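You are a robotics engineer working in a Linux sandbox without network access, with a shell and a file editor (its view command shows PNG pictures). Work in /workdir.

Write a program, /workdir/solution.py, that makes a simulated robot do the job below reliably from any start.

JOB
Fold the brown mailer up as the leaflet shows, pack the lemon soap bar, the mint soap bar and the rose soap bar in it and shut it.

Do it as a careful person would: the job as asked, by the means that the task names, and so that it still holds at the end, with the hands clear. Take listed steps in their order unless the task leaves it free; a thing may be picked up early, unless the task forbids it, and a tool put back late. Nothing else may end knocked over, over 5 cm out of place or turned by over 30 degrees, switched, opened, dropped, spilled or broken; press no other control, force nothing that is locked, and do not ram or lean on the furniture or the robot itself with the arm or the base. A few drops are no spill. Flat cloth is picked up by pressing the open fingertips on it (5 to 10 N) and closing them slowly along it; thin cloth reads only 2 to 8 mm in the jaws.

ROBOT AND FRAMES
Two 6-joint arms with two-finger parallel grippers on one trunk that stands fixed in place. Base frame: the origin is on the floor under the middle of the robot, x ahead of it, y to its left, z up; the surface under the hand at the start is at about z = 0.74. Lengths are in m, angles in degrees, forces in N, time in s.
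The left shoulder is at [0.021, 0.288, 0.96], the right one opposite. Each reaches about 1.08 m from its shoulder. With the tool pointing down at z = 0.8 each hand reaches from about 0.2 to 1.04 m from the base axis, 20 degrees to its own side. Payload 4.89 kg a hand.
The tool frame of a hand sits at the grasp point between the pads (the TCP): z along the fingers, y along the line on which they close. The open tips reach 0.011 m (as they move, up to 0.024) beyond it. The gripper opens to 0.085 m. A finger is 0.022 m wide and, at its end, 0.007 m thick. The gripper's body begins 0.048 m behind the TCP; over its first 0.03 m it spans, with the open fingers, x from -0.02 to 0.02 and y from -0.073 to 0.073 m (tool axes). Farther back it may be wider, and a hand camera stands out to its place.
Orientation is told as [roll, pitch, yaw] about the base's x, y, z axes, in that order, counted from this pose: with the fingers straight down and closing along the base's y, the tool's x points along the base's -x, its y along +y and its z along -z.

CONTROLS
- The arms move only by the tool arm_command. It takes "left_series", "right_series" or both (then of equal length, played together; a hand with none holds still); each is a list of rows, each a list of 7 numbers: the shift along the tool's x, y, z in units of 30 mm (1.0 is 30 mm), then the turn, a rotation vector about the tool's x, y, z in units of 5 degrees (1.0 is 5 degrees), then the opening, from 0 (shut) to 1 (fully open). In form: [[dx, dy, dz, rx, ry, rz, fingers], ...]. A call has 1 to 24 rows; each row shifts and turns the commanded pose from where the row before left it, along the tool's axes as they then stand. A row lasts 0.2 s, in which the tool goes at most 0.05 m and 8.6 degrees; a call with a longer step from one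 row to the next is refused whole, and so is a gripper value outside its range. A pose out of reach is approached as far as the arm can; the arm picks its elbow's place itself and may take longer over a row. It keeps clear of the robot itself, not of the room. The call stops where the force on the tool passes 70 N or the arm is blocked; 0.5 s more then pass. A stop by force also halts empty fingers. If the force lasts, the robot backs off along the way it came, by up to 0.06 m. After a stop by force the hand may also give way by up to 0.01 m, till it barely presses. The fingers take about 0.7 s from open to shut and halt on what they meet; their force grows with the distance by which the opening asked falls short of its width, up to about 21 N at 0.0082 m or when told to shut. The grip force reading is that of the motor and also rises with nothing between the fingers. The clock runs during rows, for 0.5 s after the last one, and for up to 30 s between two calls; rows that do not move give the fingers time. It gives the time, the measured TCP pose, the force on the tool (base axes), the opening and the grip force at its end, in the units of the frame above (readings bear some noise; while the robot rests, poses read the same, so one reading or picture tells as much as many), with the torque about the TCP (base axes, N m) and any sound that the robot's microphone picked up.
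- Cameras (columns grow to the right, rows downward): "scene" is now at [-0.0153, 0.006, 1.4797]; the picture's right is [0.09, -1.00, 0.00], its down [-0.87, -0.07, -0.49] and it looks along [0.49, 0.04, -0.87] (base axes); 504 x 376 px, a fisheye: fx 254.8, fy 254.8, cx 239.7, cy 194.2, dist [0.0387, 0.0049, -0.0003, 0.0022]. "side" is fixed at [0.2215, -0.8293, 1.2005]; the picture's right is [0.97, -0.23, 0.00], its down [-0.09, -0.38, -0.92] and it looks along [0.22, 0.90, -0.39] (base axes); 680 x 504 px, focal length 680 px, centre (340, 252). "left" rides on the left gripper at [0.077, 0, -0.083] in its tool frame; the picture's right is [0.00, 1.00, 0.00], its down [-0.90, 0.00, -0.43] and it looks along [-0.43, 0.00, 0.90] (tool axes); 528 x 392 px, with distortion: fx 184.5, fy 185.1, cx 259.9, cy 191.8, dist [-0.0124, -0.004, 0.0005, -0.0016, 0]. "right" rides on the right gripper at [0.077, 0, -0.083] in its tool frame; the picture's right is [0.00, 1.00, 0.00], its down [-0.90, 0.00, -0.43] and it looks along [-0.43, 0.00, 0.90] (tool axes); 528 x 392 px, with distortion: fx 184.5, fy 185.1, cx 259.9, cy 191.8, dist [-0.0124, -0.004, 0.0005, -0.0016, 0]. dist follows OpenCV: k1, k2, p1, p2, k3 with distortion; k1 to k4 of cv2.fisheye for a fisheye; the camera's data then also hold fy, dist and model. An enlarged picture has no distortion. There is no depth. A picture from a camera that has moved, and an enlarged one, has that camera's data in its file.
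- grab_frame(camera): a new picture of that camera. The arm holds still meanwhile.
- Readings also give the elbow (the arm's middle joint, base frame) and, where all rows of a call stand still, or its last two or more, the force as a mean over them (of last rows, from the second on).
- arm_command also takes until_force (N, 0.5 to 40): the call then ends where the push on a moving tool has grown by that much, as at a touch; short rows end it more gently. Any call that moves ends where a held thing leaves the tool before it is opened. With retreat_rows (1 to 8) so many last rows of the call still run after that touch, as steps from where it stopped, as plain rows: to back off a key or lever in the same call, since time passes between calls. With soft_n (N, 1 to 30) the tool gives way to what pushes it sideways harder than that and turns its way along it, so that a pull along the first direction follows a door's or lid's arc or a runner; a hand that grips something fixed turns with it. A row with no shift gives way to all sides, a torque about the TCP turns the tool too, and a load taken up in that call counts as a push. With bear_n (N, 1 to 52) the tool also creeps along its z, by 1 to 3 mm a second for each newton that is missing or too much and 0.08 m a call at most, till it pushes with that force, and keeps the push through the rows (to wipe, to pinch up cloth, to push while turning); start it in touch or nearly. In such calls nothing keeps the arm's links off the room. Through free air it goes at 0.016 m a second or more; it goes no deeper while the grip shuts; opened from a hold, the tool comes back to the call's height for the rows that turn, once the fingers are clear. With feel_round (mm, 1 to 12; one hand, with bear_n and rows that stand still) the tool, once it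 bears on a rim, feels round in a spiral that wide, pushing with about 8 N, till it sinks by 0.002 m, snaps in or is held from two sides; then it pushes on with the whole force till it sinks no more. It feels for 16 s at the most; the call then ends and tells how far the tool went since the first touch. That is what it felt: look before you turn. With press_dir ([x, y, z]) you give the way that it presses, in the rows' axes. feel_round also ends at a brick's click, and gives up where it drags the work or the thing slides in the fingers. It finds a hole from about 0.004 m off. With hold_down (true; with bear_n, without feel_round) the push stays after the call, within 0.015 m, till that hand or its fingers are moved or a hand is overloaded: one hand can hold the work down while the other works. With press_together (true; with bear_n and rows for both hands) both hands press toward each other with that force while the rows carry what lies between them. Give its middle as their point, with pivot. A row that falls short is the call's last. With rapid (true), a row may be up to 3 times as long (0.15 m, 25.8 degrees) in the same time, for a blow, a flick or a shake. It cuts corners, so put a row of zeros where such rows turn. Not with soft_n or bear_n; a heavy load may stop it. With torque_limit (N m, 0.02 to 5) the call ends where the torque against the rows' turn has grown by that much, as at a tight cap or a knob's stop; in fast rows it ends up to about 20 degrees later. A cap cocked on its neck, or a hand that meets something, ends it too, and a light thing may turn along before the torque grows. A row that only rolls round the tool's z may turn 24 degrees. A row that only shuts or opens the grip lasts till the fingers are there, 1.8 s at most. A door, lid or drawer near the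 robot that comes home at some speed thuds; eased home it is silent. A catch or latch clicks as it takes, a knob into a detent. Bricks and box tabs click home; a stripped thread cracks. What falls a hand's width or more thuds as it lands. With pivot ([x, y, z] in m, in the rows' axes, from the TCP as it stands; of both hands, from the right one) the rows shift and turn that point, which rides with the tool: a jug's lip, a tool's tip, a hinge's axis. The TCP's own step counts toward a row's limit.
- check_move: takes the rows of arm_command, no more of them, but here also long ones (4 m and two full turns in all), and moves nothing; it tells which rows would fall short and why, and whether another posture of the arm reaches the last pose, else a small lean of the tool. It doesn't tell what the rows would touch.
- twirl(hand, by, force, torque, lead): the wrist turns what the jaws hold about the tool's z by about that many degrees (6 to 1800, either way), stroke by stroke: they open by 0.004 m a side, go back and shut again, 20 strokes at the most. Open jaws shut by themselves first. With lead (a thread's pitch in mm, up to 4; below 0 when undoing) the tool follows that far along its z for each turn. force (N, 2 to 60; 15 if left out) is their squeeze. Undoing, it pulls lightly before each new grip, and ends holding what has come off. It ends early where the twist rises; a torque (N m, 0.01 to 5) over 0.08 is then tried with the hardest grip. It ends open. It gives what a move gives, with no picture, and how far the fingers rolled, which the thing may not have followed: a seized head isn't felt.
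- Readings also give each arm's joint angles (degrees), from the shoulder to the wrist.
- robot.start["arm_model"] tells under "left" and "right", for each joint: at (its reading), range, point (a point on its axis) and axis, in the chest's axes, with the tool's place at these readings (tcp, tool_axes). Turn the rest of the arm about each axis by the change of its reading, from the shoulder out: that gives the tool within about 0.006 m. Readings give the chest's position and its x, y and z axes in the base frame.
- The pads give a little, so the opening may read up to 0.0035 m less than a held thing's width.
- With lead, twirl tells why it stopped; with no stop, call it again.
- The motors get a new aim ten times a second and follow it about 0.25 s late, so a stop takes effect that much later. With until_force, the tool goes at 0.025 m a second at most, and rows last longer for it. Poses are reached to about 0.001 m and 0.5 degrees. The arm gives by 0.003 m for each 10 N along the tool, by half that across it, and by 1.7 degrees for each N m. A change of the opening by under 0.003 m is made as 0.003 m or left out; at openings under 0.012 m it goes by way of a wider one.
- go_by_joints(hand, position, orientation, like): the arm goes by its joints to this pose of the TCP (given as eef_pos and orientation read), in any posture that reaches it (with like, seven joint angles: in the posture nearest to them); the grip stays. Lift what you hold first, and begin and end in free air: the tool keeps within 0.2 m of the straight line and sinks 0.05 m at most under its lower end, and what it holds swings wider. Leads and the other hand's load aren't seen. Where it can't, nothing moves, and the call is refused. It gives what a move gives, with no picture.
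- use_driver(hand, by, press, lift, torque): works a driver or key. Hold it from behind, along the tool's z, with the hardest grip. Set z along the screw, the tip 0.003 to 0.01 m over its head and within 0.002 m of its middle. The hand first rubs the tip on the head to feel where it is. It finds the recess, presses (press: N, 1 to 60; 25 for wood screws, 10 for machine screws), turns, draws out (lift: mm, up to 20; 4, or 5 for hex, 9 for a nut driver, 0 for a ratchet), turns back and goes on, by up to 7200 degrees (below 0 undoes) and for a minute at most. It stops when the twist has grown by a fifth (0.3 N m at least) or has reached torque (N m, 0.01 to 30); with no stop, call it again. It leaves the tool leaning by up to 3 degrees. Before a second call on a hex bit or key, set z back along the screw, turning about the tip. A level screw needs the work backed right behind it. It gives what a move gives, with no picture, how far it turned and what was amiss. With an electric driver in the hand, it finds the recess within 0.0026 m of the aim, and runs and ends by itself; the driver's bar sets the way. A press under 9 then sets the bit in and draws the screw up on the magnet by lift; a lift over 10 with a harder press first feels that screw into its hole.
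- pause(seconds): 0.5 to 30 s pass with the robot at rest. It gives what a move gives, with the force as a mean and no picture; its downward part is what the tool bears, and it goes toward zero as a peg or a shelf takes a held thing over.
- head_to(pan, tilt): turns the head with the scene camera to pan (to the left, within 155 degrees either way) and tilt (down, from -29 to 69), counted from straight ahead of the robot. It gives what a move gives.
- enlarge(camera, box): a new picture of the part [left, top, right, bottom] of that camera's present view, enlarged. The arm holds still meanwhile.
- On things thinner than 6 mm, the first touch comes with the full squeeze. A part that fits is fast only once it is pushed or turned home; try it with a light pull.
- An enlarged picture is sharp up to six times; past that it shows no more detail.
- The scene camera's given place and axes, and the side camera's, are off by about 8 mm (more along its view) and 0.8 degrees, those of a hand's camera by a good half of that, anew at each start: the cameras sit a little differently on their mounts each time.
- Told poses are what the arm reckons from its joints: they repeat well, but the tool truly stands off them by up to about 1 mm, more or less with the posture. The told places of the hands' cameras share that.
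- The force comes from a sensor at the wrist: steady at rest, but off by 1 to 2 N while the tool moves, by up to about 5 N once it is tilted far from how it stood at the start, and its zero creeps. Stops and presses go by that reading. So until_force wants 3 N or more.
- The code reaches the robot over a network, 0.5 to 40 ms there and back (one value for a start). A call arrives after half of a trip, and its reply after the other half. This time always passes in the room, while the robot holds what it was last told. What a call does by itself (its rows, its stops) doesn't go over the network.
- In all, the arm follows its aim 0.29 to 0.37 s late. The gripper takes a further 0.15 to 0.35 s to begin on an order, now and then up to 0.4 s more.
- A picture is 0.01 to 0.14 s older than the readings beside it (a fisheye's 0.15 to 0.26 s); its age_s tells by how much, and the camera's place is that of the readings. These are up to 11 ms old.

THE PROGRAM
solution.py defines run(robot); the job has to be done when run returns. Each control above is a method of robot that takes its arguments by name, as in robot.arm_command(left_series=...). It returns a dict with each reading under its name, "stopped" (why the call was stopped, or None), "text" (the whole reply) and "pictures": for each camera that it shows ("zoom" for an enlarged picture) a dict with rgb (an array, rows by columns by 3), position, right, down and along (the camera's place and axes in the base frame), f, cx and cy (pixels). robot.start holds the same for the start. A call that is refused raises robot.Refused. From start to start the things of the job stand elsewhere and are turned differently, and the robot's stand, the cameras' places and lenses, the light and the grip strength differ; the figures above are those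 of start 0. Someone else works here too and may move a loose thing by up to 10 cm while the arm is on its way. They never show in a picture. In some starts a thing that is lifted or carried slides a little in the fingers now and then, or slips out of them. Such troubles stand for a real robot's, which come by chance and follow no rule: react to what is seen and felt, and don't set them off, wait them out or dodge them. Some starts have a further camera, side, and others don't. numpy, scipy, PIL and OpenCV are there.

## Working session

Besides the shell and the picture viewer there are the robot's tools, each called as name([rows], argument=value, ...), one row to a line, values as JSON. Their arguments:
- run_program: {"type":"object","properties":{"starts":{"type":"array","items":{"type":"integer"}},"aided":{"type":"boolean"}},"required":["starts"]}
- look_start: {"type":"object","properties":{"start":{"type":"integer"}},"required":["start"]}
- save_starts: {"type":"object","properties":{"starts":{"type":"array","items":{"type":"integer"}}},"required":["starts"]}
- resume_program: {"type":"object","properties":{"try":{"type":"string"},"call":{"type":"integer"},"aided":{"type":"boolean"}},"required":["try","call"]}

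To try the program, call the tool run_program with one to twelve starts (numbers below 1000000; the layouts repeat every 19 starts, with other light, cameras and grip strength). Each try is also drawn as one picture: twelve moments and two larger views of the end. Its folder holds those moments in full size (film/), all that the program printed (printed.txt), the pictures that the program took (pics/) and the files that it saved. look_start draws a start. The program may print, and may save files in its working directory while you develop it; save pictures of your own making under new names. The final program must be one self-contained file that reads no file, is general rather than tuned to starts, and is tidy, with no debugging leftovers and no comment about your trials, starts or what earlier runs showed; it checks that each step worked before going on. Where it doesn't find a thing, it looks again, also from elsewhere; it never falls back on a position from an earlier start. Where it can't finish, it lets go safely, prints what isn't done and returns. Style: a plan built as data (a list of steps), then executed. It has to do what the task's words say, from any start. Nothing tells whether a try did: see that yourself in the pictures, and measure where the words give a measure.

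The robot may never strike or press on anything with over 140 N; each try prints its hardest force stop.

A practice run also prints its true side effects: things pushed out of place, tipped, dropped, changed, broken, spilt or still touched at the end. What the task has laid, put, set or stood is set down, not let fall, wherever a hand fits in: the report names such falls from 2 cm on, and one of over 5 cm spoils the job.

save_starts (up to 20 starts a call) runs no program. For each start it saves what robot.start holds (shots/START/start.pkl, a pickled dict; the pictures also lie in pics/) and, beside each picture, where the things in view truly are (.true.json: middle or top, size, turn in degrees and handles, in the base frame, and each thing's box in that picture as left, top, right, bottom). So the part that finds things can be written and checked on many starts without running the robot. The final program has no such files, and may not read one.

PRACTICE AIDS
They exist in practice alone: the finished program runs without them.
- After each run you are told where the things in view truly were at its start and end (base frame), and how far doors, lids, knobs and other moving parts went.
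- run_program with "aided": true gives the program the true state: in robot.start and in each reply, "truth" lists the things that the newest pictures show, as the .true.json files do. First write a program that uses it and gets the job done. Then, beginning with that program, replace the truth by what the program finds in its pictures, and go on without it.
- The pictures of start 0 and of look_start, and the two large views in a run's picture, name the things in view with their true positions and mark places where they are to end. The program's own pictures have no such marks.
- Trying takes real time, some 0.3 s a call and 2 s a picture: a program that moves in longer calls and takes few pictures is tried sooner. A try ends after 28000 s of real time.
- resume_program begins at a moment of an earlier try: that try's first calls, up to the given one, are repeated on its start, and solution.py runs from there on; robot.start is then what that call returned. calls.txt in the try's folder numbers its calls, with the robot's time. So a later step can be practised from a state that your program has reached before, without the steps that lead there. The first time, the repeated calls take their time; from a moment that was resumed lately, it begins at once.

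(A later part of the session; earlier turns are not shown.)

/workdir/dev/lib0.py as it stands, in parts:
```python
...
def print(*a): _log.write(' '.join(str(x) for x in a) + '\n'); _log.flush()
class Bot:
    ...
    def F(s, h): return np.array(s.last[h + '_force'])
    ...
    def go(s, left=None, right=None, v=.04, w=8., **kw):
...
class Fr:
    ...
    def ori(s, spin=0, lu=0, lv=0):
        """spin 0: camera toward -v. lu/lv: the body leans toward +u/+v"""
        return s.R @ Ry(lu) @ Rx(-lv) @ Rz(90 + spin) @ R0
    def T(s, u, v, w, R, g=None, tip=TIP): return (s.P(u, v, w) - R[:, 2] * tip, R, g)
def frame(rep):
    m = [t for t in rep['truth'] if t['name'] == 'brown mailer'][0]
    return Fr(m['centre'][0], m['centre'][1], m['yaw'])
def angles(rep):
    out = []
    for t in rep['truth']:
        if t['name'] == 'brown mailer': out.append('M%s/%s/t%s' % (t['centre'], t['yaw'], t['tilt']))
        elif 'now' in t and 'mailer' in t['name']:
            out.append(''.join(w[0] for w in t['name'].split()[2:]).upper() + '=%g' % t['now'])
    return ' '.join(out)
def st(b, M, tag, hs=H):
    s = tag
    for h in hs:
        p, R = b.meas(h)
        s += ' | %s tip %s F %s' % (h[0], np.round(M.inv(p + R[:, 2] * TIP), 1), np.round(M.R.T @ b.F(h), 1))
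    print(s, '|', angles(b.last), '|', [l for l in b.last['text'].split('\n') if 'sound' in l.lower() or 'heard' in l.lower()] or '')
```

run_program(starts=[0], aided=true)

```text
start 0: the program ran to its end; ended at 29 s after 26 calls; force stops 0; side effects: none; picture: runs/006_start0/film.png
truly, at the start (base frame, m): brown mailer middle [0.353, -0.044, 0.741], turned -96.0 degrees; lemon soap bar middle [0.58, 0.125, 0.748], turned -33.0 degrees; brown mailer inside top [0.357, -0.044, 0.743], turned -96.0 degrees; mint soap bar middle [0.478, -0.254, 0.748], turned 62.0 degrees; rose soap bar middle [0.59, -0.301, 0.748], turned -170.0 degrees; filter housing middle [0.565, -0.503, 0.789], turned -90.0 degrees; blue button middle [0.52, 0.23, 0.747], turned -90.0 degrees; red ringed valve middle [0.45, 0.23, 0.774], turned -90.0 degrees; brown mailer left lid wing middle [0.528, 0.044, 0.741], turned to 0.0 degrees (shut 90.0, open 0.0); filter housing middle [0.475, -0.503, 0.789], turned -90.0 degrees; brown mailer left back ear middle [0.446, 0.06, 0.741], turned to 0.0 degrees (shut 90.0, open 0.0); red button middle [0.52, 0.288, 0.747], turned -90.0 degrees; blue ringed valve middle [0.45, 0.288, 0.774], turned -90.0 degrees; brown mailer left inner wall middle [0.373, 0.149, 0.741], turned to -0.0 degrees (shut 90.0, open 0.0); brown mailer left wall top middle [0.37, 0.115, 0.741], turned to -0.0 degrees (shut 90.0, open 0.0); brown mailer left outer wall middle [0.366, 0.081, 0.741], turned to -0.0 degrees (shut 90.0, open 0.0)
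truly, at the end (base frame, m): brown mailer middle [0.354, -0.044, 0.742], turned -96.0 degrees; lemon soap bar middle [0.58, 0.125, 0.748], turned -33.0 degrees; brown mailer inside top [0.358, -0.044, 0.743], turned -96.0 degrees; mint soap bar middle [0.478, -0.254, 0.748], turned 62.0 degrees; rose soap bar middle [0.59, -0.301, 0.748], turned -170.0 degrees; brown mailer right front ear middle [0.262, -0.148, 0.742], turned to -0.0 degrees (shut 90.0, open 0.0); brown mailer back wall middle [0.437, -0.052, 0.742], turned to 0.0 degrees (shut 90.0, open 0.0); brown mailer front wall middle [0.272, -0.036, 0.742], turned to 0.9 degrees (shut 90.0, open 0.0); brown mailer left outer wall middle [0.366, 0.08, 0.742], turned to 0.0 degrees (shut 90.0, open 0.0); brown mailer left back ear middle [0.446, 0.06, 0.742], turned to 0.0 degrees (shut 90.0, open 0.0); brown mailer left wall top middle [0.37, 0.115, 0.742], turned to -0.0 degrees (shut 90.0, open 0.0); brown mailer left front ear middle [0.284, 0.076, 0.742], turned to 0.0 degrees (shut 90.0, open 0.0); brown mailer left inner wall middle [0.373, 0.149, 0.742], turned to -0.0 degrees (shut 90.0, open 0.0); brown mailer lid middle [0.518, -0.06, 0.742], turned to -0.0 degrees (shut 90.0, open 0.0); brown mailer left lid wing middle [0.528, 0.044, 0.742], turned to 0.0 degrees (shut 90.0, open 0.0); brown mailer right outer wall middle [0.342, -0.168, 0.742], turned to 0.0 degrees (shut 90.0, open 0.0)
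truly, parts that move: brown mailer left lid wing turns from 90 (shut) to 0 (open) degrees: 0 at the start, 0 to 0 on the way, 0 at the end; brown mailer left back ear turns from 90 (shut) to 0 (open) degrees: 0 at the start, 0 to 0 on the way, 0 at the end; brown mailer left inner wall turns from 90 (shut) to 0 (open) degrees: -0 at the start, -0 to -0 on the way, -0 at the end; brown mailer left wall top turns from 90 (shut) to 0 (open) degrees: -0 at the start, -0 to -0 on the way, -0 at the end; brown mailer left outer wall turns from 90 (shut) to 0 (open) degrees: -0 at the start, -0 to -0 on the way, 0 at the end; brown mailer right front ear turns from 90 (shut) to 0 (open) degrees: -0 at the start, -0 to -0 on the way, -0 at the end; brown mailer front wall turns from 90 (shut) to 0 (open) degrees: 0 at the start, 0 to 1.8 on the way, 0.9 at the end; brown mailer back wall turns from 90 (shut) to 0 (open) degrees: -0 at the start, -0 to -0 on the way, 0 at the end
```

```bash
/workdir/dev/l | sed -E 's/ (LOW|RFE|LBE|BW|LWT|LFE|LIW|ROW|LLW|L|RWT)=-?0//g'
```

```text
runs/006_start0/log.txt
ltouch | l tip [-40.1  20.2   4.9] F [-2.7 -4.3 14.4] | r tip [  59.3 -130.3    1.4] F [-0.7  0.5  0.8] | M[0.353, -0.044, 0.741]/-96.0/t0 FW=0 | 
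rest | l tip [-40.1  20.2   4.9] F [-2.2 -4.2 14.5] | r tip [  59.3 -130.3    1.4] F [-0.5  0.7  1.1] | M[0.353, -0.044, 0.741]/-96.0/t0 FW=-0 | 
r only | l tip [-40.1  20.3   4.9] F [-2.4 -3.9 14.7] | r tip [  59.3 -129.4    1.3] F [ 0.2 -0.4  0.1] | M[0.353, -0.044, 0.741]/-96.0/t0 FW=-0 | 
both | l tip [-40.1  20.3   4.9] F [-2.3 -3.8 14.4] | r tip [  60.1 -128.3    1.4] F [-0.5  0.3 -0.2] | M[0.353, -0.044, 0.741]/-96.0/t0 FW=-0 | 
both | l tip [-40.1  20.3   4.9] F [-2.6 -3.7 14.4] | r tip [  59.9 -127.6    1.3] F [-0.3 -0.1 -0.1] | M[0.353, -0.044, 0.741]/-96.0/t0 FW=-0 | 
r -126 | l tip [-40.1  20.3   4.9] F [-2.3 -3.8 14.6] | r tip [  59.6 -126.9    1.6] F [ 0.1 -0.4 -0.4] | M[0.353, -0.044, 0.741]/-96.0/t0 FW=-0 | 
r -125 | l tip [-40.1  20.3   4.9] F [-2.1 -3.4 14.4] | r tip [  59.3 -125.     1.8] F [ 1.2 -0.6 -0.1] | M[0.353, -0.044, 0.741]/-96.0/t0 FW=-0 | 
r -124.5 | l tip [-40.1  20.3   4.9] F [-2.3 -3.7 14.5] | r tip [  59.3 -124.9    1.8] F [ 0.8 -0.9 -0.1] | M[0.353, -0.044, 0.741]/-96.0/t0 FW=-0 | 
r -124 | l tip [-40.   20.4   4.9] F [-2.1 -3.6 14.4] | r tip [  60.  -124.5    1.6] F [-0.5 -2.3  0.4] | M[0.354, -0.044, 0.741]/-96.0/t0 FW=-0 | 
r -123.5 | l tip [-40.   20.4   4.9] F [-2.2 -3.2 14. ] | r tip [  60.2 -124.3    1.6] F [ 1.1 -3.1  0.3] | M[0.354, -0.044, 0.741]/-96.0/t0 FW=-0 | 
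a3 | l tip [-40.   20.7   4.9] F [-2.  -3.  14.3] | r tip [  60.3 -124.     3.8] F [ 0.9 -1.8 -0.7] | M[0.354, -0.044, 0.741]/-96.0/t0 FW=1.8 | 
a6 | l tip [-40.   20.8   4.9] F [-2.4 -2.8 14.3] | r tip [  60.  -122.8    8. ] F [-0.2  0.2 -0.2] | M[0.354, -0.044, 0.741]/-96.0/t0 FW=0.9 | 
a10 | l tip [-40.   20.8   4.9] F [-1.9 -2.4 14. ] | r tip [  59.7 -122.4   12.6] F [ 0.1 -0.2 -0.2] | M[0.354, -0.044, 0.741]/-96.0/t0 FW=0.9 | 
a20 | l tip [-39.9  20.8   4.9] F [-2.  -2.2 14.3] | r tip [  59.5 -120.1   21.8] F [ 0.2  0.8 -0.9] | M[0.354, -0.044, 0.741]/-96.0/t0 FW=0.9 | 
a30 | l tip [-39.9  20.8   4.9] F [-2.1 -2.6 14.1] | r tip [  59.9 -115.5   31.5] F [-0.6  0.5 -0.3] | M[0.354, -0.044, 0.741]/-96.0/t0 FW=0.9 | 
a45 | l tip [-40.1  20.9   4.7] F [-2.3 -2.3 14.3] | r tip [  59.9 -106.    44.6] F [ 0.   0.  -0.4] | M[0.354, -0.044, 0.741]/-96.0/t0 FW=0.9 | 
a60 | l tip [-40.1  20.9   4.7] F [-2.3 -2.2 14.5] | r tip [ 60.1 -93.6  54.1] F [-0.3 -0.5 -0.1] | M[0.354, -0.044, 0.741]/-96.0/t0 FW=0.9 | 
M[0.354, -0.044, 0.741]/-96.0/t0 FW=0.9
away | r tip [  59.4 -140.5   70.1] F [0.6 0.6 0.7] | M[0.354, -0.044, 0.741]/-96.0/t0 FW=0.9 RBE=0 | 
lup | l tip [-40.1  19.7   6.8] F [-0.9 -0.4 -1.8] | r tip [  59.4 -140.1   69.9] F [0.4 0.7 1.2] | M[0.354, -0.044, 0.742]/-96.0/t0 FW=0.9 RBE=0 | 
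bear | l tip [-40.   19.9   4.9] F [-2.5 -3.9 15.7] | r tip [  59.4 -140.3   70. ] F [0.5 0.9 0.7] | M[0.354, -0.044, 0.741]/-96.0/t0 FW=0.9 RBE=0 | 
clock: 24.9
left_eef_pos: [0.3822, 0.0033, 0.7663]
left_orientation: [-25.7, 9.0, -10.4]
left_force: [-3.6, 2.9, 15.7]
left_mean force: [-3.2, 2.83, 13.23]
left_still pressing with: 15
left_torque: [-
69, -0.84, 0.76]
right_torque: [0.1, 0.11, -0.01]
right_grip_width: 0.0
right_grasp_force: 15.4
right_joint angles: [44.3, -0.5, 0.0, 142.5, 141.9, 89.9, 50.2]
right_elbow: [0.053, -0.4169, 1.385]
left joints allow a turn about the tool's z of: [190.0, -160.0]
chest position: [-0.0006, -0.0001, 0.96]
chest axes: [[1.0, 0.0, 0.0003], [0.0, 1.0, 0.0], [-0.0003, 0.0, 1.0]]
head pan, tilt: [4.9, 60.7]
r | l tip [-40.   20.    4.9] F [-2.  -4.4 15.7] | r tip [  59.9 -141.2   10. ] F [0.4 0.3 0.1] | M[0.354, -0.044, 0.741]/-96.0/t0 FW=0.9 | 
STOPPED stopped in row 1 (right hand): the force on the tool changed by as much as was asked; the commanded pose now l
r until | l tip [-40.   20.    4.9] F [-2.1 -3.5 15.6] | r tip [  59.6 -140.6    0.4] F [0.1 0.9 0.2] | M[0.354, -0.044, 0.741]/-96.0/t0 FW=0.9 | 
r | l tip [-40.   20.    4.9] F [-3.  -3.6 15.6] | r tip [  59.9 -140.3    9.6] F [0.3 0.6 0. ] | M[0.354, -0.044, 0.741]/-96.0/t0 FW=0.9 | 
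lup | l tip [-40.   20.2  21.6] F [-1.1 -0.5 -2.1] | r tip [  59.8 -139.9    9.5] F [ 0.3  0.5 -0.2] | M[0.354, -0.044, 0.742]/-96.0/t0 FW=0.9 | 
022_zoom.png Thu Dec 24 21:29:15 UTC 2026
```

```bash
cd /workdir && python3 - <<'EOF'
s=open('dev/lib0.py').read()
s=s.replace("elif 'now' in t and 'mailer' in t['name']:","elif 'now' in t and 'mailer' in t['name'] and abs(t['now']) > .25:")
open('dev/lib0.py','w').write(s)
EOF
cat > dev/e2.py <<'EOF'
def run(robot):
    b = Bot(robot); M = frame(robot.start)
    RL = M.ori(0, lu=-25, lv=10); RR = M.ori(0, lu=0)
    b.go(left=[M.T(-20, 20, 150, RL, 0.), M.T(-20, 20, 15, RL, 0.)], right=[M.T(50, -130, 150, RR, 0.), M.T(50, -130, 12, RR, 0.)])
    b.go(left=[M.T(-20, 20, -4, RL)], right=[M.T(50, -130, 0.2, RR)], v=.003)
    st(b, M, 'ltouch')
    for v in (-125, -124, -123, -122, -121, -120, -119):
        b.go(right=[M.T(50, v, 0.2, RR)]); st(b, M, 'r %s' % v)
        if (M.R.T @ b.F('right'))[1] < -8: break
    r = -51.7 - (v + 11)
    for a in (2, 4, 6, 10, 15, 20, 30, 45, 60):
        b.go(right=[M.T(50, -51.7 - 11 - r * np.cos(np.radians(a)), .2 + 63 * np.sin(np.radians(a)), RR)], v=.005)
        st(b, M, 'a%d' % a)
    b.last = robot.enlarge(camera='side', box=[170,170,510,480]); print(angles(b.last))
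    b.go(right=[M.T(50, -140, 70, RR)]); st(b, M, 'away', ['right'])
    b.last = robot.pause(seconds=3); st(b, M, 'rest')
    b.last = robot.enlarge(camera='side', box=[170,170,510,480]); print(angles(b.last))
EOF
cat dev/lib0.py dev/e2.py > solution.py
```

```text
(no output)
```

run_program(starts=[0], aided=true)

```text
start 0: the program ran to its end; ended at 26 s after 22 calls; force stops 0; side effects: parcel is still touched; picture: runs/007_start0/film.png
truly, at the start (base frame, m): brown mailer middle [0.353, -0.044, 0.741], turned -96.0 degrees; lemon soap bar middle [0.58, 0.125, 0.748], turned -33.0 degrees; brown mailer inside top [0.357, -0.044, 0.743], turned -96.0 degrees; mint soap bar middle [0.478, -0.254, 0.748], turned 62.0 degrees; rose soap bar middle [0.59, -0.301, 0.748], turned -170.0 degrees; filter housing middle [0.565, -0.503, 0.789], turned -90.0 degrees; blue button middle [0.52, 0.23, 0.747], turned -90.0 degrees; red ringed valve middle [0.45, 0.23, 0.774], turned -90.0 degrees; brown mailer left lid wing middle [0.528, 0.044, 0.741], turned to 0.0 degrees (shut 90.0, open 0.0); filter housing middle [0.475, -0.503, 0.789], turned -90.0 degrees; brown mailer left back ear middle [0.446, 0.06, 0.741], turned to 0.0 degrees (shut 90.0, open 0.0); red button middle [0.52, 0.288, 0.747], turned -90.0 degrees; blue ringed valve middle [0.45, 0.288, 0.774], turned -90.0 degrees; brown mailer left inner wall middle [0.373, 0.149, 0.741], turned to -0.0 degrees (shut 90.0, open 0.0); brown mailer left wall top middle [0.37, 0.115, 0.741], turned to -0.0 degrees (shut 90.0, open 0.0); brown mailer left outer wall middle [0.366, 0.081, 0.741], turned to -0.0 degrees (shut 90.0, open 0.0)
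truly, at the end (base frame, m): brown mailer middle [0.356, -0.045, 0.741], turned -95.0 degrees; lemon soap bar middle [0.58, 0.125, 0.748], turned -33.0 degrees; brown mailer inside top [0.36, -0.045, 0.743], turned -95.0 degrees; mint soap bar middle [0.478, -0.254, 0.748], turned 62.0 degrees; rose soap bar middle [0.59, -0.301, 0.748], turned -170.0 degrees; brown mailer back wall middle [0.439, -0.052, 0.741], turned to 0.0 degrees (shut 90.0, open 0.0); brown mailer left outer wall middle [0.367, 0.08, 0.742], turned to 0.0 degrees (shut 90.0, open 0.0); brown mailer left back ear middle [0.447, 0.061, 0.742], turned to 0.0 degrees (shut 90.0, open 0.0); brown mailer front wall middle [0.274, -0.038, 0.741], turned to -0.0 degrees (shut 90.0, open 0.0); brown mailer right front ear middle [0.266, -0.15, 0.742], turned to 0.0 degrees (shut 90.0, open 0.0); brown mailer left wall top middle [0.37, 0.115, 0.742], turned to -0.0 degrees (shut 90.0, open 0.0); brown mailer left front ear middle [0.285, 0.074, 0.742], turned to 0.0 degrees (shut 90.0, open 0.0); brown mailer lid middle [0.52, -0.058, 0.742], turned to -0.0 degrees (shut 90.0, open 0.0); brown mailer right back ear middle [0.428, -0.164, 0.742], turned to 0.0 degrees (shut 90.0, open 0.0); brown mailer right outer wall middle [0.346, -0.169, 0.742], turned to 0.0 degrees (shut 90.0, open 0.0); brown mailer left lid wing middle [0.529, 0.046, 0.741], turned to 0.0 degrees (shut 90.0, open 0.0)
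truly, parts that move: brown mailer left lid wing turns from 90 (shut) to 0 (open) degrees: 0 at the start, 0 to 0 on the way, 0 at the end; brown mailer left back ear turns from 90 (shut) to 0 (open) degrees: 0 at the start, 0 to 0 on the way, 0 at the end; brown mailer left inner wall turns from 90 (shut) to 0 (open) degrees: -0 at the start, -0 to -0 on the way, -0 at the end; brown mailer left wall top turns from 90 (shut) to 0 (open) degrees: -0 at the start, -0 to -0 on the way, -0 at the end; brown mailer left outer wall turns from 90 (shut) to 0 (open) degrees: -0 at the start, -0 to -0 on the way, 0 at the end; brown mailer back wall turns from 90 (shut) to 0 (open) degrees: -0 at the start, -0 to -0 on the way, 0 at the end; brown mailer front wall turns from 90 (shut) to 0 (open) degrees: 0 at the start, 0 to 8 on the way, -0 at the end; brown mailer right front ear turns from 90 (shut) to 0 (open) degrees: -0 at the start, -0 to -0 on the way, 0 at the end
```

```bash
/workdir/dev/l
```

```text
runs/007_start0/log.txt
ltouch | l tip [-19.8  19.6   4.7] F [-3.2 -6.5 21.4] | r tip [  49.4 -130.6    0.7] F [-0.1  0.2  0.4] | M[0.353, -0.044, 0.741]/-96.0/t0 | 
r -125 | l tip [-19.8  19.6   4.7] F [-3.3 -6.6 21.4] | r tip [  49.5 -125.2    0.2] F [-0.3  0.2 -0.3] | M[0.353, -0.044, 0.741]/-96.0/t0 | 
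r -124 | l tip [-19.8  19.6   4.7] F [-3.4 -6.1 21.3] | r tip [  49.4 -124.8    0.5] F [-0.3 -0.5 -0.4] | M[0.353, -0.044, 0.741]/-96.0/t0 | 
r -123 | l tip [-19.7  20.2   4.5] F [-2.7 -4.6 20.9] | r tip [  50.2 -123.6    0.7] F [ 0.9 -2.3  0.6] | M[0.354, -0.044, 0.741]/-96.0/t0 | 
r -122 | l tip [-19.7  20.3   4.5] F [-3.  -3.8 20.6] | r tip [  50.4 -123.4    0.7] F [ 1.9 -4.3  1.4] | M[0.354, -0.044, 0.741]/-96.0/t0 | 
r -121 | l tip [-19.7  20.4   4.5] F [-2.8 -4.  20.8] | r tip [  50.5 -123.3    0.7] F [ 1.6 -4.4  1.5] | M[0.354, -0.044, 0.741]/-96.0/t0 | 
r -120 | l tip [-20.1  20.6   4.5] F [-2.6 -2.7 20.6] | r tip [  50.7 -122.4    0.6] F [ 2.1 -6.7  1.5] | M[0.355, -0.044, 0.741]/-95.0/t0 | 
r -119 | l tip [-19.9  21.6   4.6] F [-2.7 -0.6 19.9] | r tip [  51.2 -121.5    0.6] F [ 3.1 -9.2  2. ] | M[0.356, -0.044, 0.741]/-95.0/t0 | 
a2 | l tip [-19.9  21.6   4.6] F [-3.  -0.4 19.9] | r tip [  51.1 -121.5    1.3] F [ 3.9 -8.   1. ] | M[0.356, -0.044, 0.741]/-95.0/t0 FW=0.7 | 
a4 | l tip [-19.9  21.7   4.6] F [-2.4  0.2 19.4] | r tip [  51.2 -121.6    3.5] F [ 2.7 -7.7 -0.7] | M[0.356, -0.044, 0.741]/-95.0/t0 FW=2.6 | 
a6 | l tip [-19.9  21.7   4.6] F [-2.9  0.1 19.7] | r tip [  51.  -121.2    5.4] F [ 3.1 -7.2 -1. ] | M[0.356, -0.044, 0.741]/-95.0/t0 FW=4.5 | 
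a10 | l tip [-19.9  21.8   4.6] F [-2.5  0.  19.8] | r tip [  50.6 -120.8    9.9] F [ 2.2 -6.2 -1.7] | M[0.356, -0.044, 0.741]/-95.0/t0 FW=8 | 
a15 | l tip [-19.8  22.1   4.6] F [-2.   0.8 19.8] | r tip [  49.3 -117.3   16.3] F [ 0.4 -0.2  0.3] | M[0.356, -0.045, 0.741]/-95.0/t0 | 
a20 | l tip [-19.8  22.1   4.6] F [-2.3  0.6 19.8] | r tip [  50.2 -116.1   21.4] F [-0.4 -0.  -0.1] | M[0.356, -0.045, 0.741]/-95.0/t0 | 
a30 | l tip [-19.8  22.1   4.6] F [-2.7  0.9 19.8] | r tip [  50.  -111.7   32. ] F [-0.8 -0.3 -0.4] | M[0.356, -0.045, 0.741]/-95.0/t0 | 
a45 | l tip [-19.8  22.1   4.6] F [-2.4  1.1 19.6] | r tip [  49.6 -102.6   44.8] F [ 0.7 -0.   0.3] | M[0.356, -0.045, 0.741]/-95.0/t0 | 
a60 | l tip [-19.8  22.1   4.6] F [-2.4  1.  19.9] | r tip [ 49.4 -91.1  54.5] F [-0.4 -0.1  0. ] | M[0.356, -0.045, 0.741]/-95.0/t0 | 
M[0.356, -0.045, 0.741]/-95.0/t0
away | r tip [  50.4 -140.3   70.4] F [-1.   0.4  0.8] | M[0.356, -0.045, 0.741]/-95.0/t0 | 
rest | l tip [-19.8  22.1   4.6] F [-2.2  0.8 19.6] | r tip [  50.2 -140.1   70.3] F [-0.6  0.1  0.8] | M[0.356, -0.045, 0.741]/-95.0/t0 | 
M[0.356, -0.045, 0.741]/-95.0/t0
022_zoom.png 026_zoom.png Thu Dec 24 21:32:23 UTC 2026
```

```bash
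cd /workdir && pip list 2>/dev/null | grep -i -E "mujoco|numba|matplotlib|torch|scikit|shapely"; cat > dev/e2.py <<'EOF'
def run(robot):
    b = Bot(robot); M = frame(robot.start)
    RL = M.ori(0, lu=-25, lv=0); RR = M.ori(0, lu=0)
    b.go(left=[M.T(0, 38, 150, RL, 0.), M.T(0, 38, 15, RL, 0.)], right=[M.T(35, -130, 150, RR, 0.), M.T(35, -130, 12, RR, 0.)])
    b.go(left=[M.T(0, 38, 4, RL), M.T(0, 36, -7, RL)], right=[M.T(35, -130, -.3, RR)], v=.003)
    st(b, M, 'ltouch')
    for v in (-123, -121, -120, -119, -118, -117):
        b.go(right=[M.T(35, v, -.3, RR)]); st(b, M, 'r %s' % v)
        if (M.R.T @ b.F('right'))[1] < -11: break
    r = -51.7 - (v + 11)
    def arc(a): return M.T(35, -51.7 - 11 - r * np.cos(np.radians(a)), -.3 + 63 * np.sin(np.radians(a)), RR)
    for seg in ((3, 6, 10, 15), (20, 25, 30), (35, 40, 45), (50, 55, 60)):
        b.go(right=[arc(a) for a in seg]); st(b, M, 'a%d' % seg[-1])
    b.last = robot.enlarge(camera='side', box=[170,170,510,480])
    b.go(right=[M.T(35, -140, 70, RR)]); st(b, M, 'away', ['right'])
    b.last = robot.pause(seconds=3); st(b, M, 'rest')
    R2 = M.ori(0, lv=-25, lu=10)
    def face(a, rr=45, off=0):
        c, s = np.cos(np.radians(a)), np.sin(np.radians(a))
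        q = np.array([50, -51.7 - rr * c - (1.4 + off) * s, 1.4 + rr * s - (1.4 + off) * c])
        q = q + M.R.T @ R2[:, 0] * 11
        return M.T(*q, R2)
    b.go(right=[M.T(50, -140, 15, R2)]); 
    b.go(right=[M.T(50, -105, 15, R2)], v=.01); st(b, M, 'under', ['right'])
    a0 = 40
    for a1 in (70, 90, 105, 120, 135):
        b.go(right=[face(a) for a in np.arange(a0, a1 + 1, 5)]); st(b, M, 'push %d' % a1, ['right'])
        if a1 == 120: b.last = robot.enlarge(camera='side', box=[170,170,510,480])
        b.go(right=[face(a) for a in np.arange(a1, a0 - 1, -10)]); st(b, M, 'back', ['right'])
        b.last = robot.pause(seconds=5); st(b, M, 'rest', [])
    b.last = robot.pause(seconds=30); st(b, M, 'rest30', [])
    b.last = robot.pause(seconds=30); st(b, M, 'rest60', [])
EOF
cat dev/lib0.py dev/e2.py > solution.py
```

```text
(no output)
```

run_program(starts=[0], aided=true)

```text
start 0: the program ran to its end; ended at 137 s after 32 calls; force stops 0; side effects: parcel is still touched; picture: runs/008_start0/film.png
truly, at the start (base frame, m): brown mailer middle [0.353, -0.044, 0.741], turned -96.0 degrees; lemon soap bar middle [0.58, 0.125, 0.748], turned -33.0 degrees; brown mailer inside top [0.357, -0.044, 0.743], turned -96.0 degrees; mint soap bar middle [0.478, -0.254, 0.748], turned 62.0 degrees; rose soap bar middle [0.59, -0.301, 0.748], turned -170.0 degrees; filter housing middle [0.565, -0.503, 0.789], turned -90.0 degrees; blue button middle [0.52, 0.23, 0.747], turned -90.0 degrees; red ringed valve middle [0.45, 0.23, 0.774], turned -90.0 degrees; brown mailer left lid wing middle [0.528, 0.044, 0.741], turned to 0.0 degrees (shut 90.0, open 0.0); filter housing middle [0.475, -0.503, 0.789], turned -90.0 degrees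; brown mailer left back ear middle [0.446, 0.06, 0.741], turned to 0.0 degrees (shut 90.0, open 0.0); red button middle [0.52, 0.288, 0.747], turned -90.0 degrees; blue ringed valve middle [0.45, 0.288, 0.774], turned -90.0 degrees; brown mailer left inner wall middle [0.373, 0.149, 0.741], turned to -0.0 degrees (shut 90.0, open 0.0); brown mailer left wall top middle [0.37, 0.115, 0.741], turned to -0.0 degrees (shut 90.0, open 0.0); brown mailer left outer wall middle [0.366, 0.081, 0.741], turned to -0.0 degrees (shut 90.0, open 0.0)
truly, at the end (base frame, m): brown mailer middle [0.354, -0.044, 0.741], turned -95.0 degrees; lemon soap bar middle [0.58, 0.125, 0.748], turned -33.0 degrees; brown mailer inside top [0.358, -0.045, 0.743], turned -95.0 degrees; mint soap bar middle [0.478, -0.254, 0.748], turned 62.0 degrees; rose soap bar middle [0.59, -0.301, 0.748], turned -170.0 degrees; brown mailer back wall middle [0.437, -0.052, 0.742], turned to 0.2 degrees (shut 90.0, open 0.0); brown mailer front wall middle [0.29, -0.038, 0.77], turned to 66.5 degrees (shut 90.0, open 0.0); brown mailer right front ear middle [0.28, -0.15, 0.769], turned to -0.0 degrees (shut 90.0, open 0.0); brown mailer left back ear middle [0.446, 0.06, 0.742], turned to 0.0 degrees (shut 90.0, open 0.0); brown mailer left outer wall middle [0.366, 0.08, 0.742], turned to 0.1 degrees (shut 90.0, open 0.0); brown mailer lid middle [0.518, -0.06, 0.742], turned to -0.1 degrees (shut 90.0, open 0.0); brown mailer right back ear middle [0.424, -0.164, 0.742], turned to 0.0 degrees (shut 90.0, open 0.0); brown mailer right outer wall middle [0.342, -0.169, 0.742], turned to 0.0 degrees (shut 90.0, open 0.0); brown mailer left front ear middle [0.301, 0.074, 0.769], turned to -0.0 degrees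 (shut 90.0, open 0.0); brown mailer left wall top middle [0.369, 0.115, 0.742], turned to -0.0 degrees (shut 90.0, open 0.0); brown mailer right wall top middle [0.339, -0.203, 0.742], turned to -0.0 degrees (shut 90.0, open 0.0)
truly, parts that move: brown mailer left lid wing turns from 90 (shut) to 0 (open) degrees: 0 at the start, 0 to 0 on the way, -0 at the end; brown mailer left back ear turns from 90 (shut) to 0 (open) degrees: 0 at the start, 0 to 0 on the way, 0 at the end; brown mailer left inner wall turns from 90 (shut) to 0 (open) degrees: -0 at the start, -0 to -0 on the way, -0 at the end; brown mailer left wall top turns from 90 (shut) to 0 (open) degrees: -0 at the start, -0 to -0 on the way, -0 at the end; brown mailer left outer wall turns from 90 (shut) to 0 (open) degrees: -0 at the start, -0 to 0.1 on the way, 0.1 at the end; brown mailer back wall turns from 90 (shut) to 0 (open) degrees: -0 at the start, -0 to 0.3 on the way, 0.2 at the end; brown mailer front wall turns from 90 (shut) to 0 (open) degrees: 0 at the start, 0 to 131.4 on the way, 66.5 at the end; brown mailer right front ear turns from 90 (shut) to 0 (open) degrees: -0 at the start, -0 to -0 on the way, -0 at the end
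```

```bash
/workdir/dev/l
```

```text
runs/008_start0/log.txt
ltouch | l tip [ 0.1 38.2  3.3] F [-1.5  0.2 24.9] | r tip [  34.1 -130.4    0.3] F [-0.   0.3  1.1] | M[0.353, -0.044, 0.741]/-96.0/t0 | 
r -123 | l tip [ 0.1 38.2  3.3] F [-1.6  0.6 25. ] | r tip [  35.  -124.7    0.3] F [-0.8 -5.5  4.5] | M[0.353, -0.044, 0.741]/-96.0/t0 | 
r -121 | l tip [ 0.1 38.2  3.3] F [-1.3  1.  24.6] | r tip [  35.  -124.7    0.3] F [ 0.2 -9.2  5.1] | M[0.353, -0.044, 0.741]/-96.0/t0 | 
r -120 | l tip [ 0.1 38.4  3.3] F [-1.2  1.5 24.3] | r tip [  35.1 -124.5    0.3] F [ -2.3 -12.7   4.8] | M[0.354, -0.044, 0.741]/-96.0/t0 | 
a15 | l tip [-0.1 38.8  3.3] F [-1.3  3.  24.6] | r tip [  35.7 -122.3   14.9] F [  1.9 -11.2  -1.5] | M[0.354, -0.044, 0.741]/-96.0/t0 FW=13.2 | 
a30 | l tip [-0.2 38.9  3.3] F [-1.7  2.8 24.3] | r tip [  35.8 -116.6   30.3] F [  2.6 -10.2   0.1] | M[0.354, -0.044, 0.741]/-96.0/t0 FW=28.3 | 
a45 | l tip [-0.2 38.9  3.3] F [-1.3  3.1 24.4] | r tip [  35.6 -106.3   44.8] F [  2. -10.   4.] | M[0.354, -0.044, 0.741]/-96.0/t0 FW=44.2 | 
a60 | l tip [-0.2 38.9  3.3] F [-1.   3.  24.1] | r tip [ 35.2 -93.6  55.2] F [ 1.  -8.   4.5] | M[0.354, -0.044, 0.741]/-96.0/t0 FW=57.7 | 
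away | r tip [  34.7 -140.6   69.9] F [0.6 0.1 0.5] | M[0.354, -0.044, 0.741]/-96.0/t0 FW=24.8 | 
rest | l tip [-0.2 38.9  3.3] F [-1.2  2.9 24.7] | r tip [  34.7 -140.2   69.8] F [0.7 0.2 0.4] | M[0.354, -0.044, 0.741]/-96.0/t0 FW=24.8 | 
under | r tip [  49.7 -106.    15.3] F [ 1.5 -4.1 -1.2] | M[0.354, -0.044, 0.741]/-96.0/t0 FW=33.8 | 
push 70 | r tip [ 49.  -78.9  37.9] F [ 0.7 -5.7 -3.1] | M[0.354, -0.044, 0.741]/-96.0/t0 BW=0.3 FW=66.5 | 
back | r tip [ 49.1 -97.   25.1] F [ 2.4 -2.3 -1.8] | M[0.354, -0.044, 0.741]/-96.0/t0 BW=0.3 FW=45.8 | 
rest | M[0.354, -0.044, 0.741]/-96.0/t0 BW=0.3 FW=45.4 | 
push 90 | r tip [ 49.  -64.   42.2] F [ 1.2 -6.1 -1.5] | M[0.354, -0.044, 0.741]/-96.0/t0 BW=0.3 FW=86.3 | 
back | r tip [ 49.  -97.8  25.1] F [ 1.5 -1.3 -1. ] | M[0.354, -0.044, 0.741]/-96.0/t0 BW=0.3 FW=45.4 | 
rest | M[0.354, -0.044, 0.741]/-96.0/t0 BW=0.3 FW=45.4 | 
push 105 | r tip [ 49.  -52.   41.7] F [ 3.9 -4.5  0.7] | M[0.354, -0.044, 0.741]/-96.0/t0 BW=0.3 FW=101.5 | 
back | r tip [ 49.  -94.   28.4] F [ 2.1 -0.3 -0.7] | M[0.354, -0.044, 0.741]/-96.0/t0 BW=0.3 FW=49.9 | 
rest | M[0.354, -0.044, 0.741]/-96.0/t0 BW=0.3 FW=49.9 | 
push 120 | r tip [ 48.6 -40.4  38. ] F [ 2.5 -4.6  0.9] | M[0.354, -0.044, 0.741]/-96.0/t0 BW=0.3 FW=116.7 | 
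back | r tip [ 49.  -97.2  25.7] F [ 1.5 -0.5 -1.3] | M[0.354, -0.044, 0.741]/-96.0/t0 BW=0.3 FW=58.4 | 
rest | M[0.354, -0.044, 0.741]/-96.0/t0 FW=58.4 | 
push 135 | r tip [ 49.  -31.2  31.8] F [ 1.8 -3.2  1.4] | M[0.354, -0.044, 0.741]/-95.0/t0 FW=131.4 | 
back | r tip [ 48.9 -94.5  28.7] F [ 1.6 -0.  -1.7] | M[0.354, -0.044, 0.741]/-95.0/t0 FW=66.6 | 
rest | M[0.354, -0.044, 0.741]/-95.0/t0 FW=66.6 | 
rest30 | M[0.354, -0.044, 0.741]/-95.0/t0 FW=66.5 | 
rest60 | M[0.354, -0.044, 0.741]/-95.0/t0 FW=66.5 | 
012_zoom.png 033_zoom.png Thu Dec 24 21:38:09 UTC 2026
```

```bash
cd /workdir && cat > dev/e2.py <<'EOF'
def run(robot):
    t0 = time.time()
    b = Bot(robot); M = frame(robot.start)
    RL = M.ori(0, lu=-30, lv=0); RR = M.ori(0, lu=0)
    b.go(left=[M.T(0, 38, 150, RL, 0.), M.T(0, 38, 15, RL, 0.)], right=[M.T(25, -130, 150, RR, 0.), M.T(25, -130, 12, RR, 0.)])
    b.go(left=[M.T(0, 38, 4, RL), M.T(0, 36, -7, RL)], right=[M.T(25, -130, 0, RR)], v=.003)
    b.go(right=[M.T(25, -120, 0, RR)], v=.003); st(b, M, 'edge')
    L = 62.8
    def path(a, u=25):
        c, s = np.cos(np.radians(a)), np.sin(np.radians(a))
        pre = np.interp(a, [0, 45, 75], [5.5, 5.5, 0]); h = np.interp(a, [55, 85], [0, 14])
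        if a <= 90: return M.T(u, -51.7 - 11 - (L - pre) * c - 1.35 * s * (a > 55), L * s - h, RR)
        return M.T(u, -51.7 - 11 - (L - 14) * c - 1.35 * s, 1.35 + (L - 14) * s - 1.35 * c, RR)
    b.go(right=[path(a) for a in range(3, 70, 4)]); st(b, M, 'a67')
    b.go(right=[path(a) for a in range(70, 91, 4)]); st(b, M, 'a90')
    b.go(left=[M.T(0, 38, 20, RL), M.T(-70, 38, 20, RL), M.T(-70, 38, 8, RL)]); b.go(left=[M.T(-70, 37, -4, RL)], v=.004); st(b, M, 'rehold')
    RR = M.ori(0, lu=15)
    def cyc(a1, dwell=0):
        b.go(right=[path(a, 50) for a in list(np.arange(90, a1, 8)) + [a1]]); st(b, M, 'push %d' % a1)
        if dwell: b.last = robot.pause(seconds=dwell); st(b, M, 'dwell', ['right'])
        b.go(right=[path(a, 50) for a in np.arange(a1, 85, -12)] + [M.T(50, -100, 50, RR)]); st(b, M, '   back', [])
    b.go(right=[M.T(25, -110, 50, RR), M.T(50, -110, 40, RR)])
    b.go(right=[path(80, 50)], v=.01)
    cyc(140); cyc(140); cyc(140, 15); cyc(155); cyc(165); cyc(172); cyc(180); cyc(188)
    b.last = robot.enlarge(camera='side', box=[170,170,510,480])
    # reverse
    b.go(right=[M.T(50, -100, 80, RR), M.T(50, -20, 80, RR), M.T(50, -20, 48, RR)])
    def rev(a):
        c, s = np.cos(np.radians(a)), np.sin(np.radians(a))
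        return M.T(50, -51.7 + 11 - 48 * c + 1.35 * s, 3 + 48 * s + 1.35 * c, RR)
    for a1 in (75, 60, 45, 30, 10):
        b.go(right=[rev(a) for a in list(np.arange(100, a1, -8)) + [a1]]); st(b, M, 'rev %d' % a1, ['right'])
        b.go(right=[rev(a) for a in np.arange(a1, 110, 12)]); st(b, M, '   back', [])
    b.go(right=[M.T(50, -20, 90, RR), M.T(50, -130, 90, RR), M.T(50, -130, 25, RR), path(60, 50), path(70, 50), path(80, 50)], v=.02)
    cyc(120); cyc(150)
    print(b.last['clock'])
EOF
cat dev/lib0.py dev/e2.py > solution.py
```

```text
(no output)
```

run_program(starts=[0], aided=true)

```text
start 0: the program ran to its end; ended at 108 s after 43 calls; force stops 0; side effects: parcel is still touched; picture: runs/009_start0/film.png
truly, at the start (base frame, m): brown mailer middle [0.353, -0.044, 0.741], turned -96.0 degrees; lemon soap bar middle [0.58, 0.125, 0.748], turned -33.0 degrees; brown mailer inside top [0.357, -0.044, 0.743], turned -96.0 degrees; mint soap bar middle [0.478, -0.254, 0.748], turned 62.0 degrees; rose soap bar middle [0.59, -0.301, 0.748], turned -170.0 degrees; filter housing middle [0.565, -0.503, 0.789], turned -90.0 degrees; blue button middle [0.52, 0.23, 0.747], turned -90.0 degrees; red ringed valve middle [0.45, 0.23, 0.774], turned -90.0 degrees; brown mailer left lid wing middle [0.528, 0.044, 0.741], turned to 0.0 degrees (shut 90.0, open 0.0); filter housing middle [0.475, -0.503, 0.789], turned -90.0 degrees; brown mailer left back ear middle [0.446, 0.06, 0.741], turned to 0.0 degrees (shut 90.0, open 0.0); red button middle [0.52, 0.288, 0.747], turned -90.0 degrees; blue ringed valve middle [0.45, 0.288, 0.774], turned -90.0 degrees; brown mailer left inner wall middle [0.373, 0.149, 0.741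], turned to -0.0 degrees (shut 90.0, open 0.0); brown mailer left wall top middle [0.37, 0.115, 0.741], turned to -0.0 degrees (shut 90.0, open 0.0); brown mailer left outer wall middle [0.366, 0.081, 0.741], turned to -0.0 degrees (shut 90.0, open 0.0)
truly, at the end (base frame, m): brown mailer middle [0.354, -0.044, 0.741], turned -96.0 degrees; lemon soap bar middle [0.58, 0.125, 0.748], turned -33.0 degrees; brown mailer inside top [0.358, -0.045, 0.743], turned -96.0 degrees; mint soap bar middle [0.478, -0.254, 0.748], turned 62.0 degrees; rose soap bar middle [0.59, -0.301, 0.748], turned -170.0 degrees; brown mailer left back ear middle [0.446, 0.06, 0.742], turned to 0.1 degrees (shut 90.0, open 0.0); brown mailer left outer wall middle [0.366, 0.08, 0.742], turned to 0.1 degrees (shut 90.0, open 0.0); brown mailer front wall middle [0.273, -0.036, 0.75], turned to 15.2 degrees (shut 90.0, open 0.0); brown mailer right front ear middle [0.263, -0.148, 0.749], turned to -0.0 degrees (shut 90.0, open 0.0); brown mailer left wall top middle [0.37, 0.115, 0.742], turned to -0.0 degrees (shut 90.0, open 0.0); brown mailer back wall middle [0.437, -0.052, 0.741], turned to 0.0 degrees (shut 90.0, open 0.0); brown mailer left inner wall middle [0.373, 0.149, 0.742], turned to -0.0 degrees (shut 90.0, open 0.0); brown mailer left front ear middle [0.285, 0.076, 0.749], turned to -0.0 degrees (shut 90.0, open 0.0); brown mailer left lid wing middle [0.528, 0.044, 0.742], turned to 0.0 degrees (shut 90.0, open 0.0); brown mailer right outer wall middle [0.342, -0.169, 0.742], turned to 0.0 degrees (shut 90.0, open 0.0); brown mailer lid middle [0.518, -0.06, 0.742], turned to -0.0 degrees (shut 90.0, open 0.0)
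truly, parts that move: brown mailer left lid wing turns from 90 (shut) to 0 (open) degrees: 0 at the start, 0 to 0 on the way, 0 at the end; brown mailer left back ear turns from 90 (shut) to 0 (open) degrees: 0 at the start, 0 to 0.1 on the way, 0.1 at the end; brown mailer left inner wall turns from 90 (shut) to 0 (open) degrees: -0 at the start, -0 to -0 on the way, -0 at the end; brown mailer left wall top turns from 90 (shut) to 0 (open) degrees: -0 at the start, -0 to -0 on the way, -0 at the end; brown mailer left outer wall turns from 90 (shut) to 0 (open) degrees: -0 at the start, -0 to 0.1 on the way, 0.1 at the end; brown mailer back wall turns from 90 (shut) to 0 (open) degrees: -0 at the start, -0 to -0 on the way, 0 at the end; brown mailer front wall turns from 90 (shut) to 0 (open) degrees: 0 at the start, 0 to 20.1 on the way, 15.2 at the end; brown mailer right front ear turns from 90 (shut) to 0 (open) degrees: -0 at the start, -0 to -0 on the way, -0 at the end
```

```bash
/workdir/dev/l | sed -E 's/\| l tip[^|]*\|/|/; s/M\[0.35., -0.04., 0.741\]//'
```

```text
runs/009_start0/log.txt
edge | r tip [  25.5 -124.3    0.4] F [  0.3 -13.3   3.3] | /-96.0/t0 | 
a67 | r tip [ 24.5 -88.1  52.3] F [-0.4 -0.9  0.4] | /-96.0/t0 FW=20.1 | 
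a90 | r tip [ 25.  -64.4  48.9] F [ 0.  -0.3  0.7] | /-96.0/t0 FW=20.1 | 
rehold | r tip [ 25.  -64.5  49. ] F [0.1 0.2 0.2] | /-96.0/t0 FW=20.1 | 
push 140 | r tip [ 49.4 -26.2  34.3] F [ 0.1 -0.7 -0.5] | /-96.0/t0 FW=20.1 | 
   back | /-96.0/t0 FW=20.1 | 
push 140 | r tip [ 49.6 -26.6  34.5] F [-0.3 -0.3 -0.3] | /-96.0/t0 FW=20.1 | 
   back | /-96.0/t0 FW=20.1 | 
push 140 | r tip [ 49.9 -26.1  34. ] F [ 0.  -1.2  0.2] | /-96.0/t0 FW=20.1 | 
dwell | r tip [ 49.9 -26.   34.1] F [ 0.3 -1.4 -0.4] | /-96.0/t0 FW=20.1 | 
   back | /-96.0/t0 FW=20.1 | 
push 155 | r tip [ 49.7 -18.9  23.5] F [ 0.4 -0.7 -0.3] | /-96.0/t0 FW=20.1 | 
   back | /-96.0/t0 FW=20.1 | 
push 165 | r tip [ 50.2 -15.8  15.9] F [-0.3 -0.2  0.8] | /-96.0/t0 FW=20.1 | 
   back | /-96.0/t0 FW=20 | 
push 172 | r tip [ 49.9 -14.9  10. ] F [ 0.9 -0.7 -0.4] | /-96.0/t0 FW=20 | 
   back | /-96.0/t0 FW=20 | 
push 180 | r tip [ 49.9 -14.1   3.9] F [ 0.4 -0.7  2.9] | /-96.0/t0 FW=20 | 
   back | /-96.0/t0 FW=20 | 
push 188 | r tip [ 49.9 -14.1   3.2] F [ 2.6 -3.6 19.7] | /-96.0/t0 FW=20 | 
   back | /-96.0/t0 FW=20 | 
rev 75 | r tip [ 49.7 -51.7  50.2] F [ 1.1  0.4 -0.2] | /-96.0/t0 FW=20 | 
   back | /-96.0/t0 FW=20 | 
rev 60 | r tip [ 49.9 -63.3  45.9] F [ 0.7 -0.3 -0.5] | /-96.0/t0 FW=20 | 
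   back | /-96.0/t0 FW=20 | 
rev 45 | r tip [ 50.1 -74.   38.8] F [ 0.8 -0.8 -0.8] | /-96.0/t0 FW=20 | 
   back | /-96.0/t0 FW=20 | 
rev 30 | r tip [ 49.6 -81.   28.3] F [0.3 0.1 0.6] | /-96.0/t0 FW=20 | 
   back | /-96.0/t0 FW=20 | 
rev 10 | r tip [ 49.9 -87.   14.1] F [ 0.7 -0.4  1.3] | /-96.0/t0 FW=11.8 | 
   back | /-96.0/t0 FW=15.2 | 
push 120 | r tip [ 50.1 -38.6  45.2] F [ 0.4 -0.2  0.2] | /-96.0/t0 FW=15.2 | 
   back | /-96.0/t0 FW=15.2 | 
push 150 | r tip [ 50.5 -20.3  27.9] F [ 0.6  0.2 -0.1] | /-96.0/t0 FW=15.2 | 
   back | /-96.0/t0 FW=15.2 | 
108.3
038_zoom.png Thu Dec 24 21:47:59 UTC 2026
```

```bash
cd /workdir && cat > dev/e2.py <<'EOF'
def run(robot):
    b = Bot(robot); M = frame(robot.start)
    RL = M.ori(0, lu=-30, lv=0); RR = M.ori(0, lu=0)
    b.go(left=[M.T(0, 38, 150, RL, 0.), M.T(0, 38, 15, RL, 0.)], right=[M.T(25, -130, 150, RR, 0.), M.T(25, -130, 12, RR, 0.)])
    b.go(left=[M.T(0, 38, 4, RL), M.T(0, 36, -7, RL)], right=[M.T(25, -130, 0, RR), M.T(25, -120, 0, RR)], v=.004); st(b, M, 'edge')
    L = 62.8
    def edge(a, u=25, pre=5.5):
        c, s = np.cos(np.radians(a)), np.sin(np.radians(a))
        return M.T(u, -51.7 - 11 - (L - pre) * c, (L - pre) * s, RR)
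    def path(a, u=25):
        c, s = np.cos(np.radians(a)), np.sin(np.radians(a))
        if a <= 90: return M.T(u, -51.7 - 11 - L * c - 1.35 * s, L * s - 14, RR)
        return M.T(u, -51.7 - 11 - (L - 14) * c - 1.35 * s, 1.35 + (L - 14) * s - 1.35 * c, RR)
    b.go(right=[edge(a) for a in (3, 8, 15, 25, 35, 45, 55, 65)]); st(b, M, 'a65')
    b.go(right=[edge(50), edge(35, pre=3), edge(30, pre=-6), M.T(25, -125, 16, RR)] + [path(a) for a in range(30, 91, 10)]); st(b, M, 'a90')
    b.go(left=[M.T(0, 38, 20, RL), M.T(-70, 38, 20, RL), M.T(-70, 38, 8, RL), M.T(-70, 37.5, 2, RL), M.T(-70, 37, -4, RL)]); st(b, M, 'rehold')
    RR = M.ori(0, lu=15)
    def cyc(a1, dwell=0):
        b.go(right=[path(a, 50) for a in list(np.arange(90, a1, 15)) + [a1]]); st(b, M, 'push %d' % a1)
        if dwell: b.last = robot.pause(seconds=dwell); st(b, M, 'dwell', ['right'])
        b.go(right=[path(a, 50) for a in np.arange(a1 - 15, 85, -20)] + [M.T(50, -100, 45, RR)]); st(b, M, '   back', [])
    b.go(right=[M.T(25, -115, 40, RR), M.T(50, -115, 35, RR), path(60, 50), path(75, 50)])
    cyc(140); cyc(140, 8); cyc(160); cyc(172); cyc(180); cyc(188)
    # reverse
    b.go(right=[M.T(50, -100, 80, RR), M.T(50, -20, 80, RR), M.T(50, -20, 48, RR)])
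    def rev(a):
        c, s = np.cos(np.radians(a)), np.sin(np.radians(a))
        return M.T(50, -51.7 + 11 - 48 * c + 1.35 * s, 3 + 48 * s + 1.35 * c, RR)
    for a1 in (70, 45, 15):
        b.go(right=[rev(a) for a in list(np.arange(100, a1, -15)) + [a1]]); st(b, M, 'rev %d' % a1, ['right'])
        b.go(right=[rev(a) for a in np.arange(a1 + 20, 121, 20)]); st(b, M, '   back', [])
    print(b.last['clock'])
EOF
cat dev/lib0.py dev/e2.py > solution.py
cat > dev/l <<'EOF'
#!/bin/bash
cd /workdir; for d in $(ls -d runs/* | tail -${1:-1}); do echo $d; cat $d/log.txt | cut -c1-260; ls $d/pics | grep png | grep -v ^000 | tr '\n' ' '; done; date
EOF
```

```text
(no output)
```

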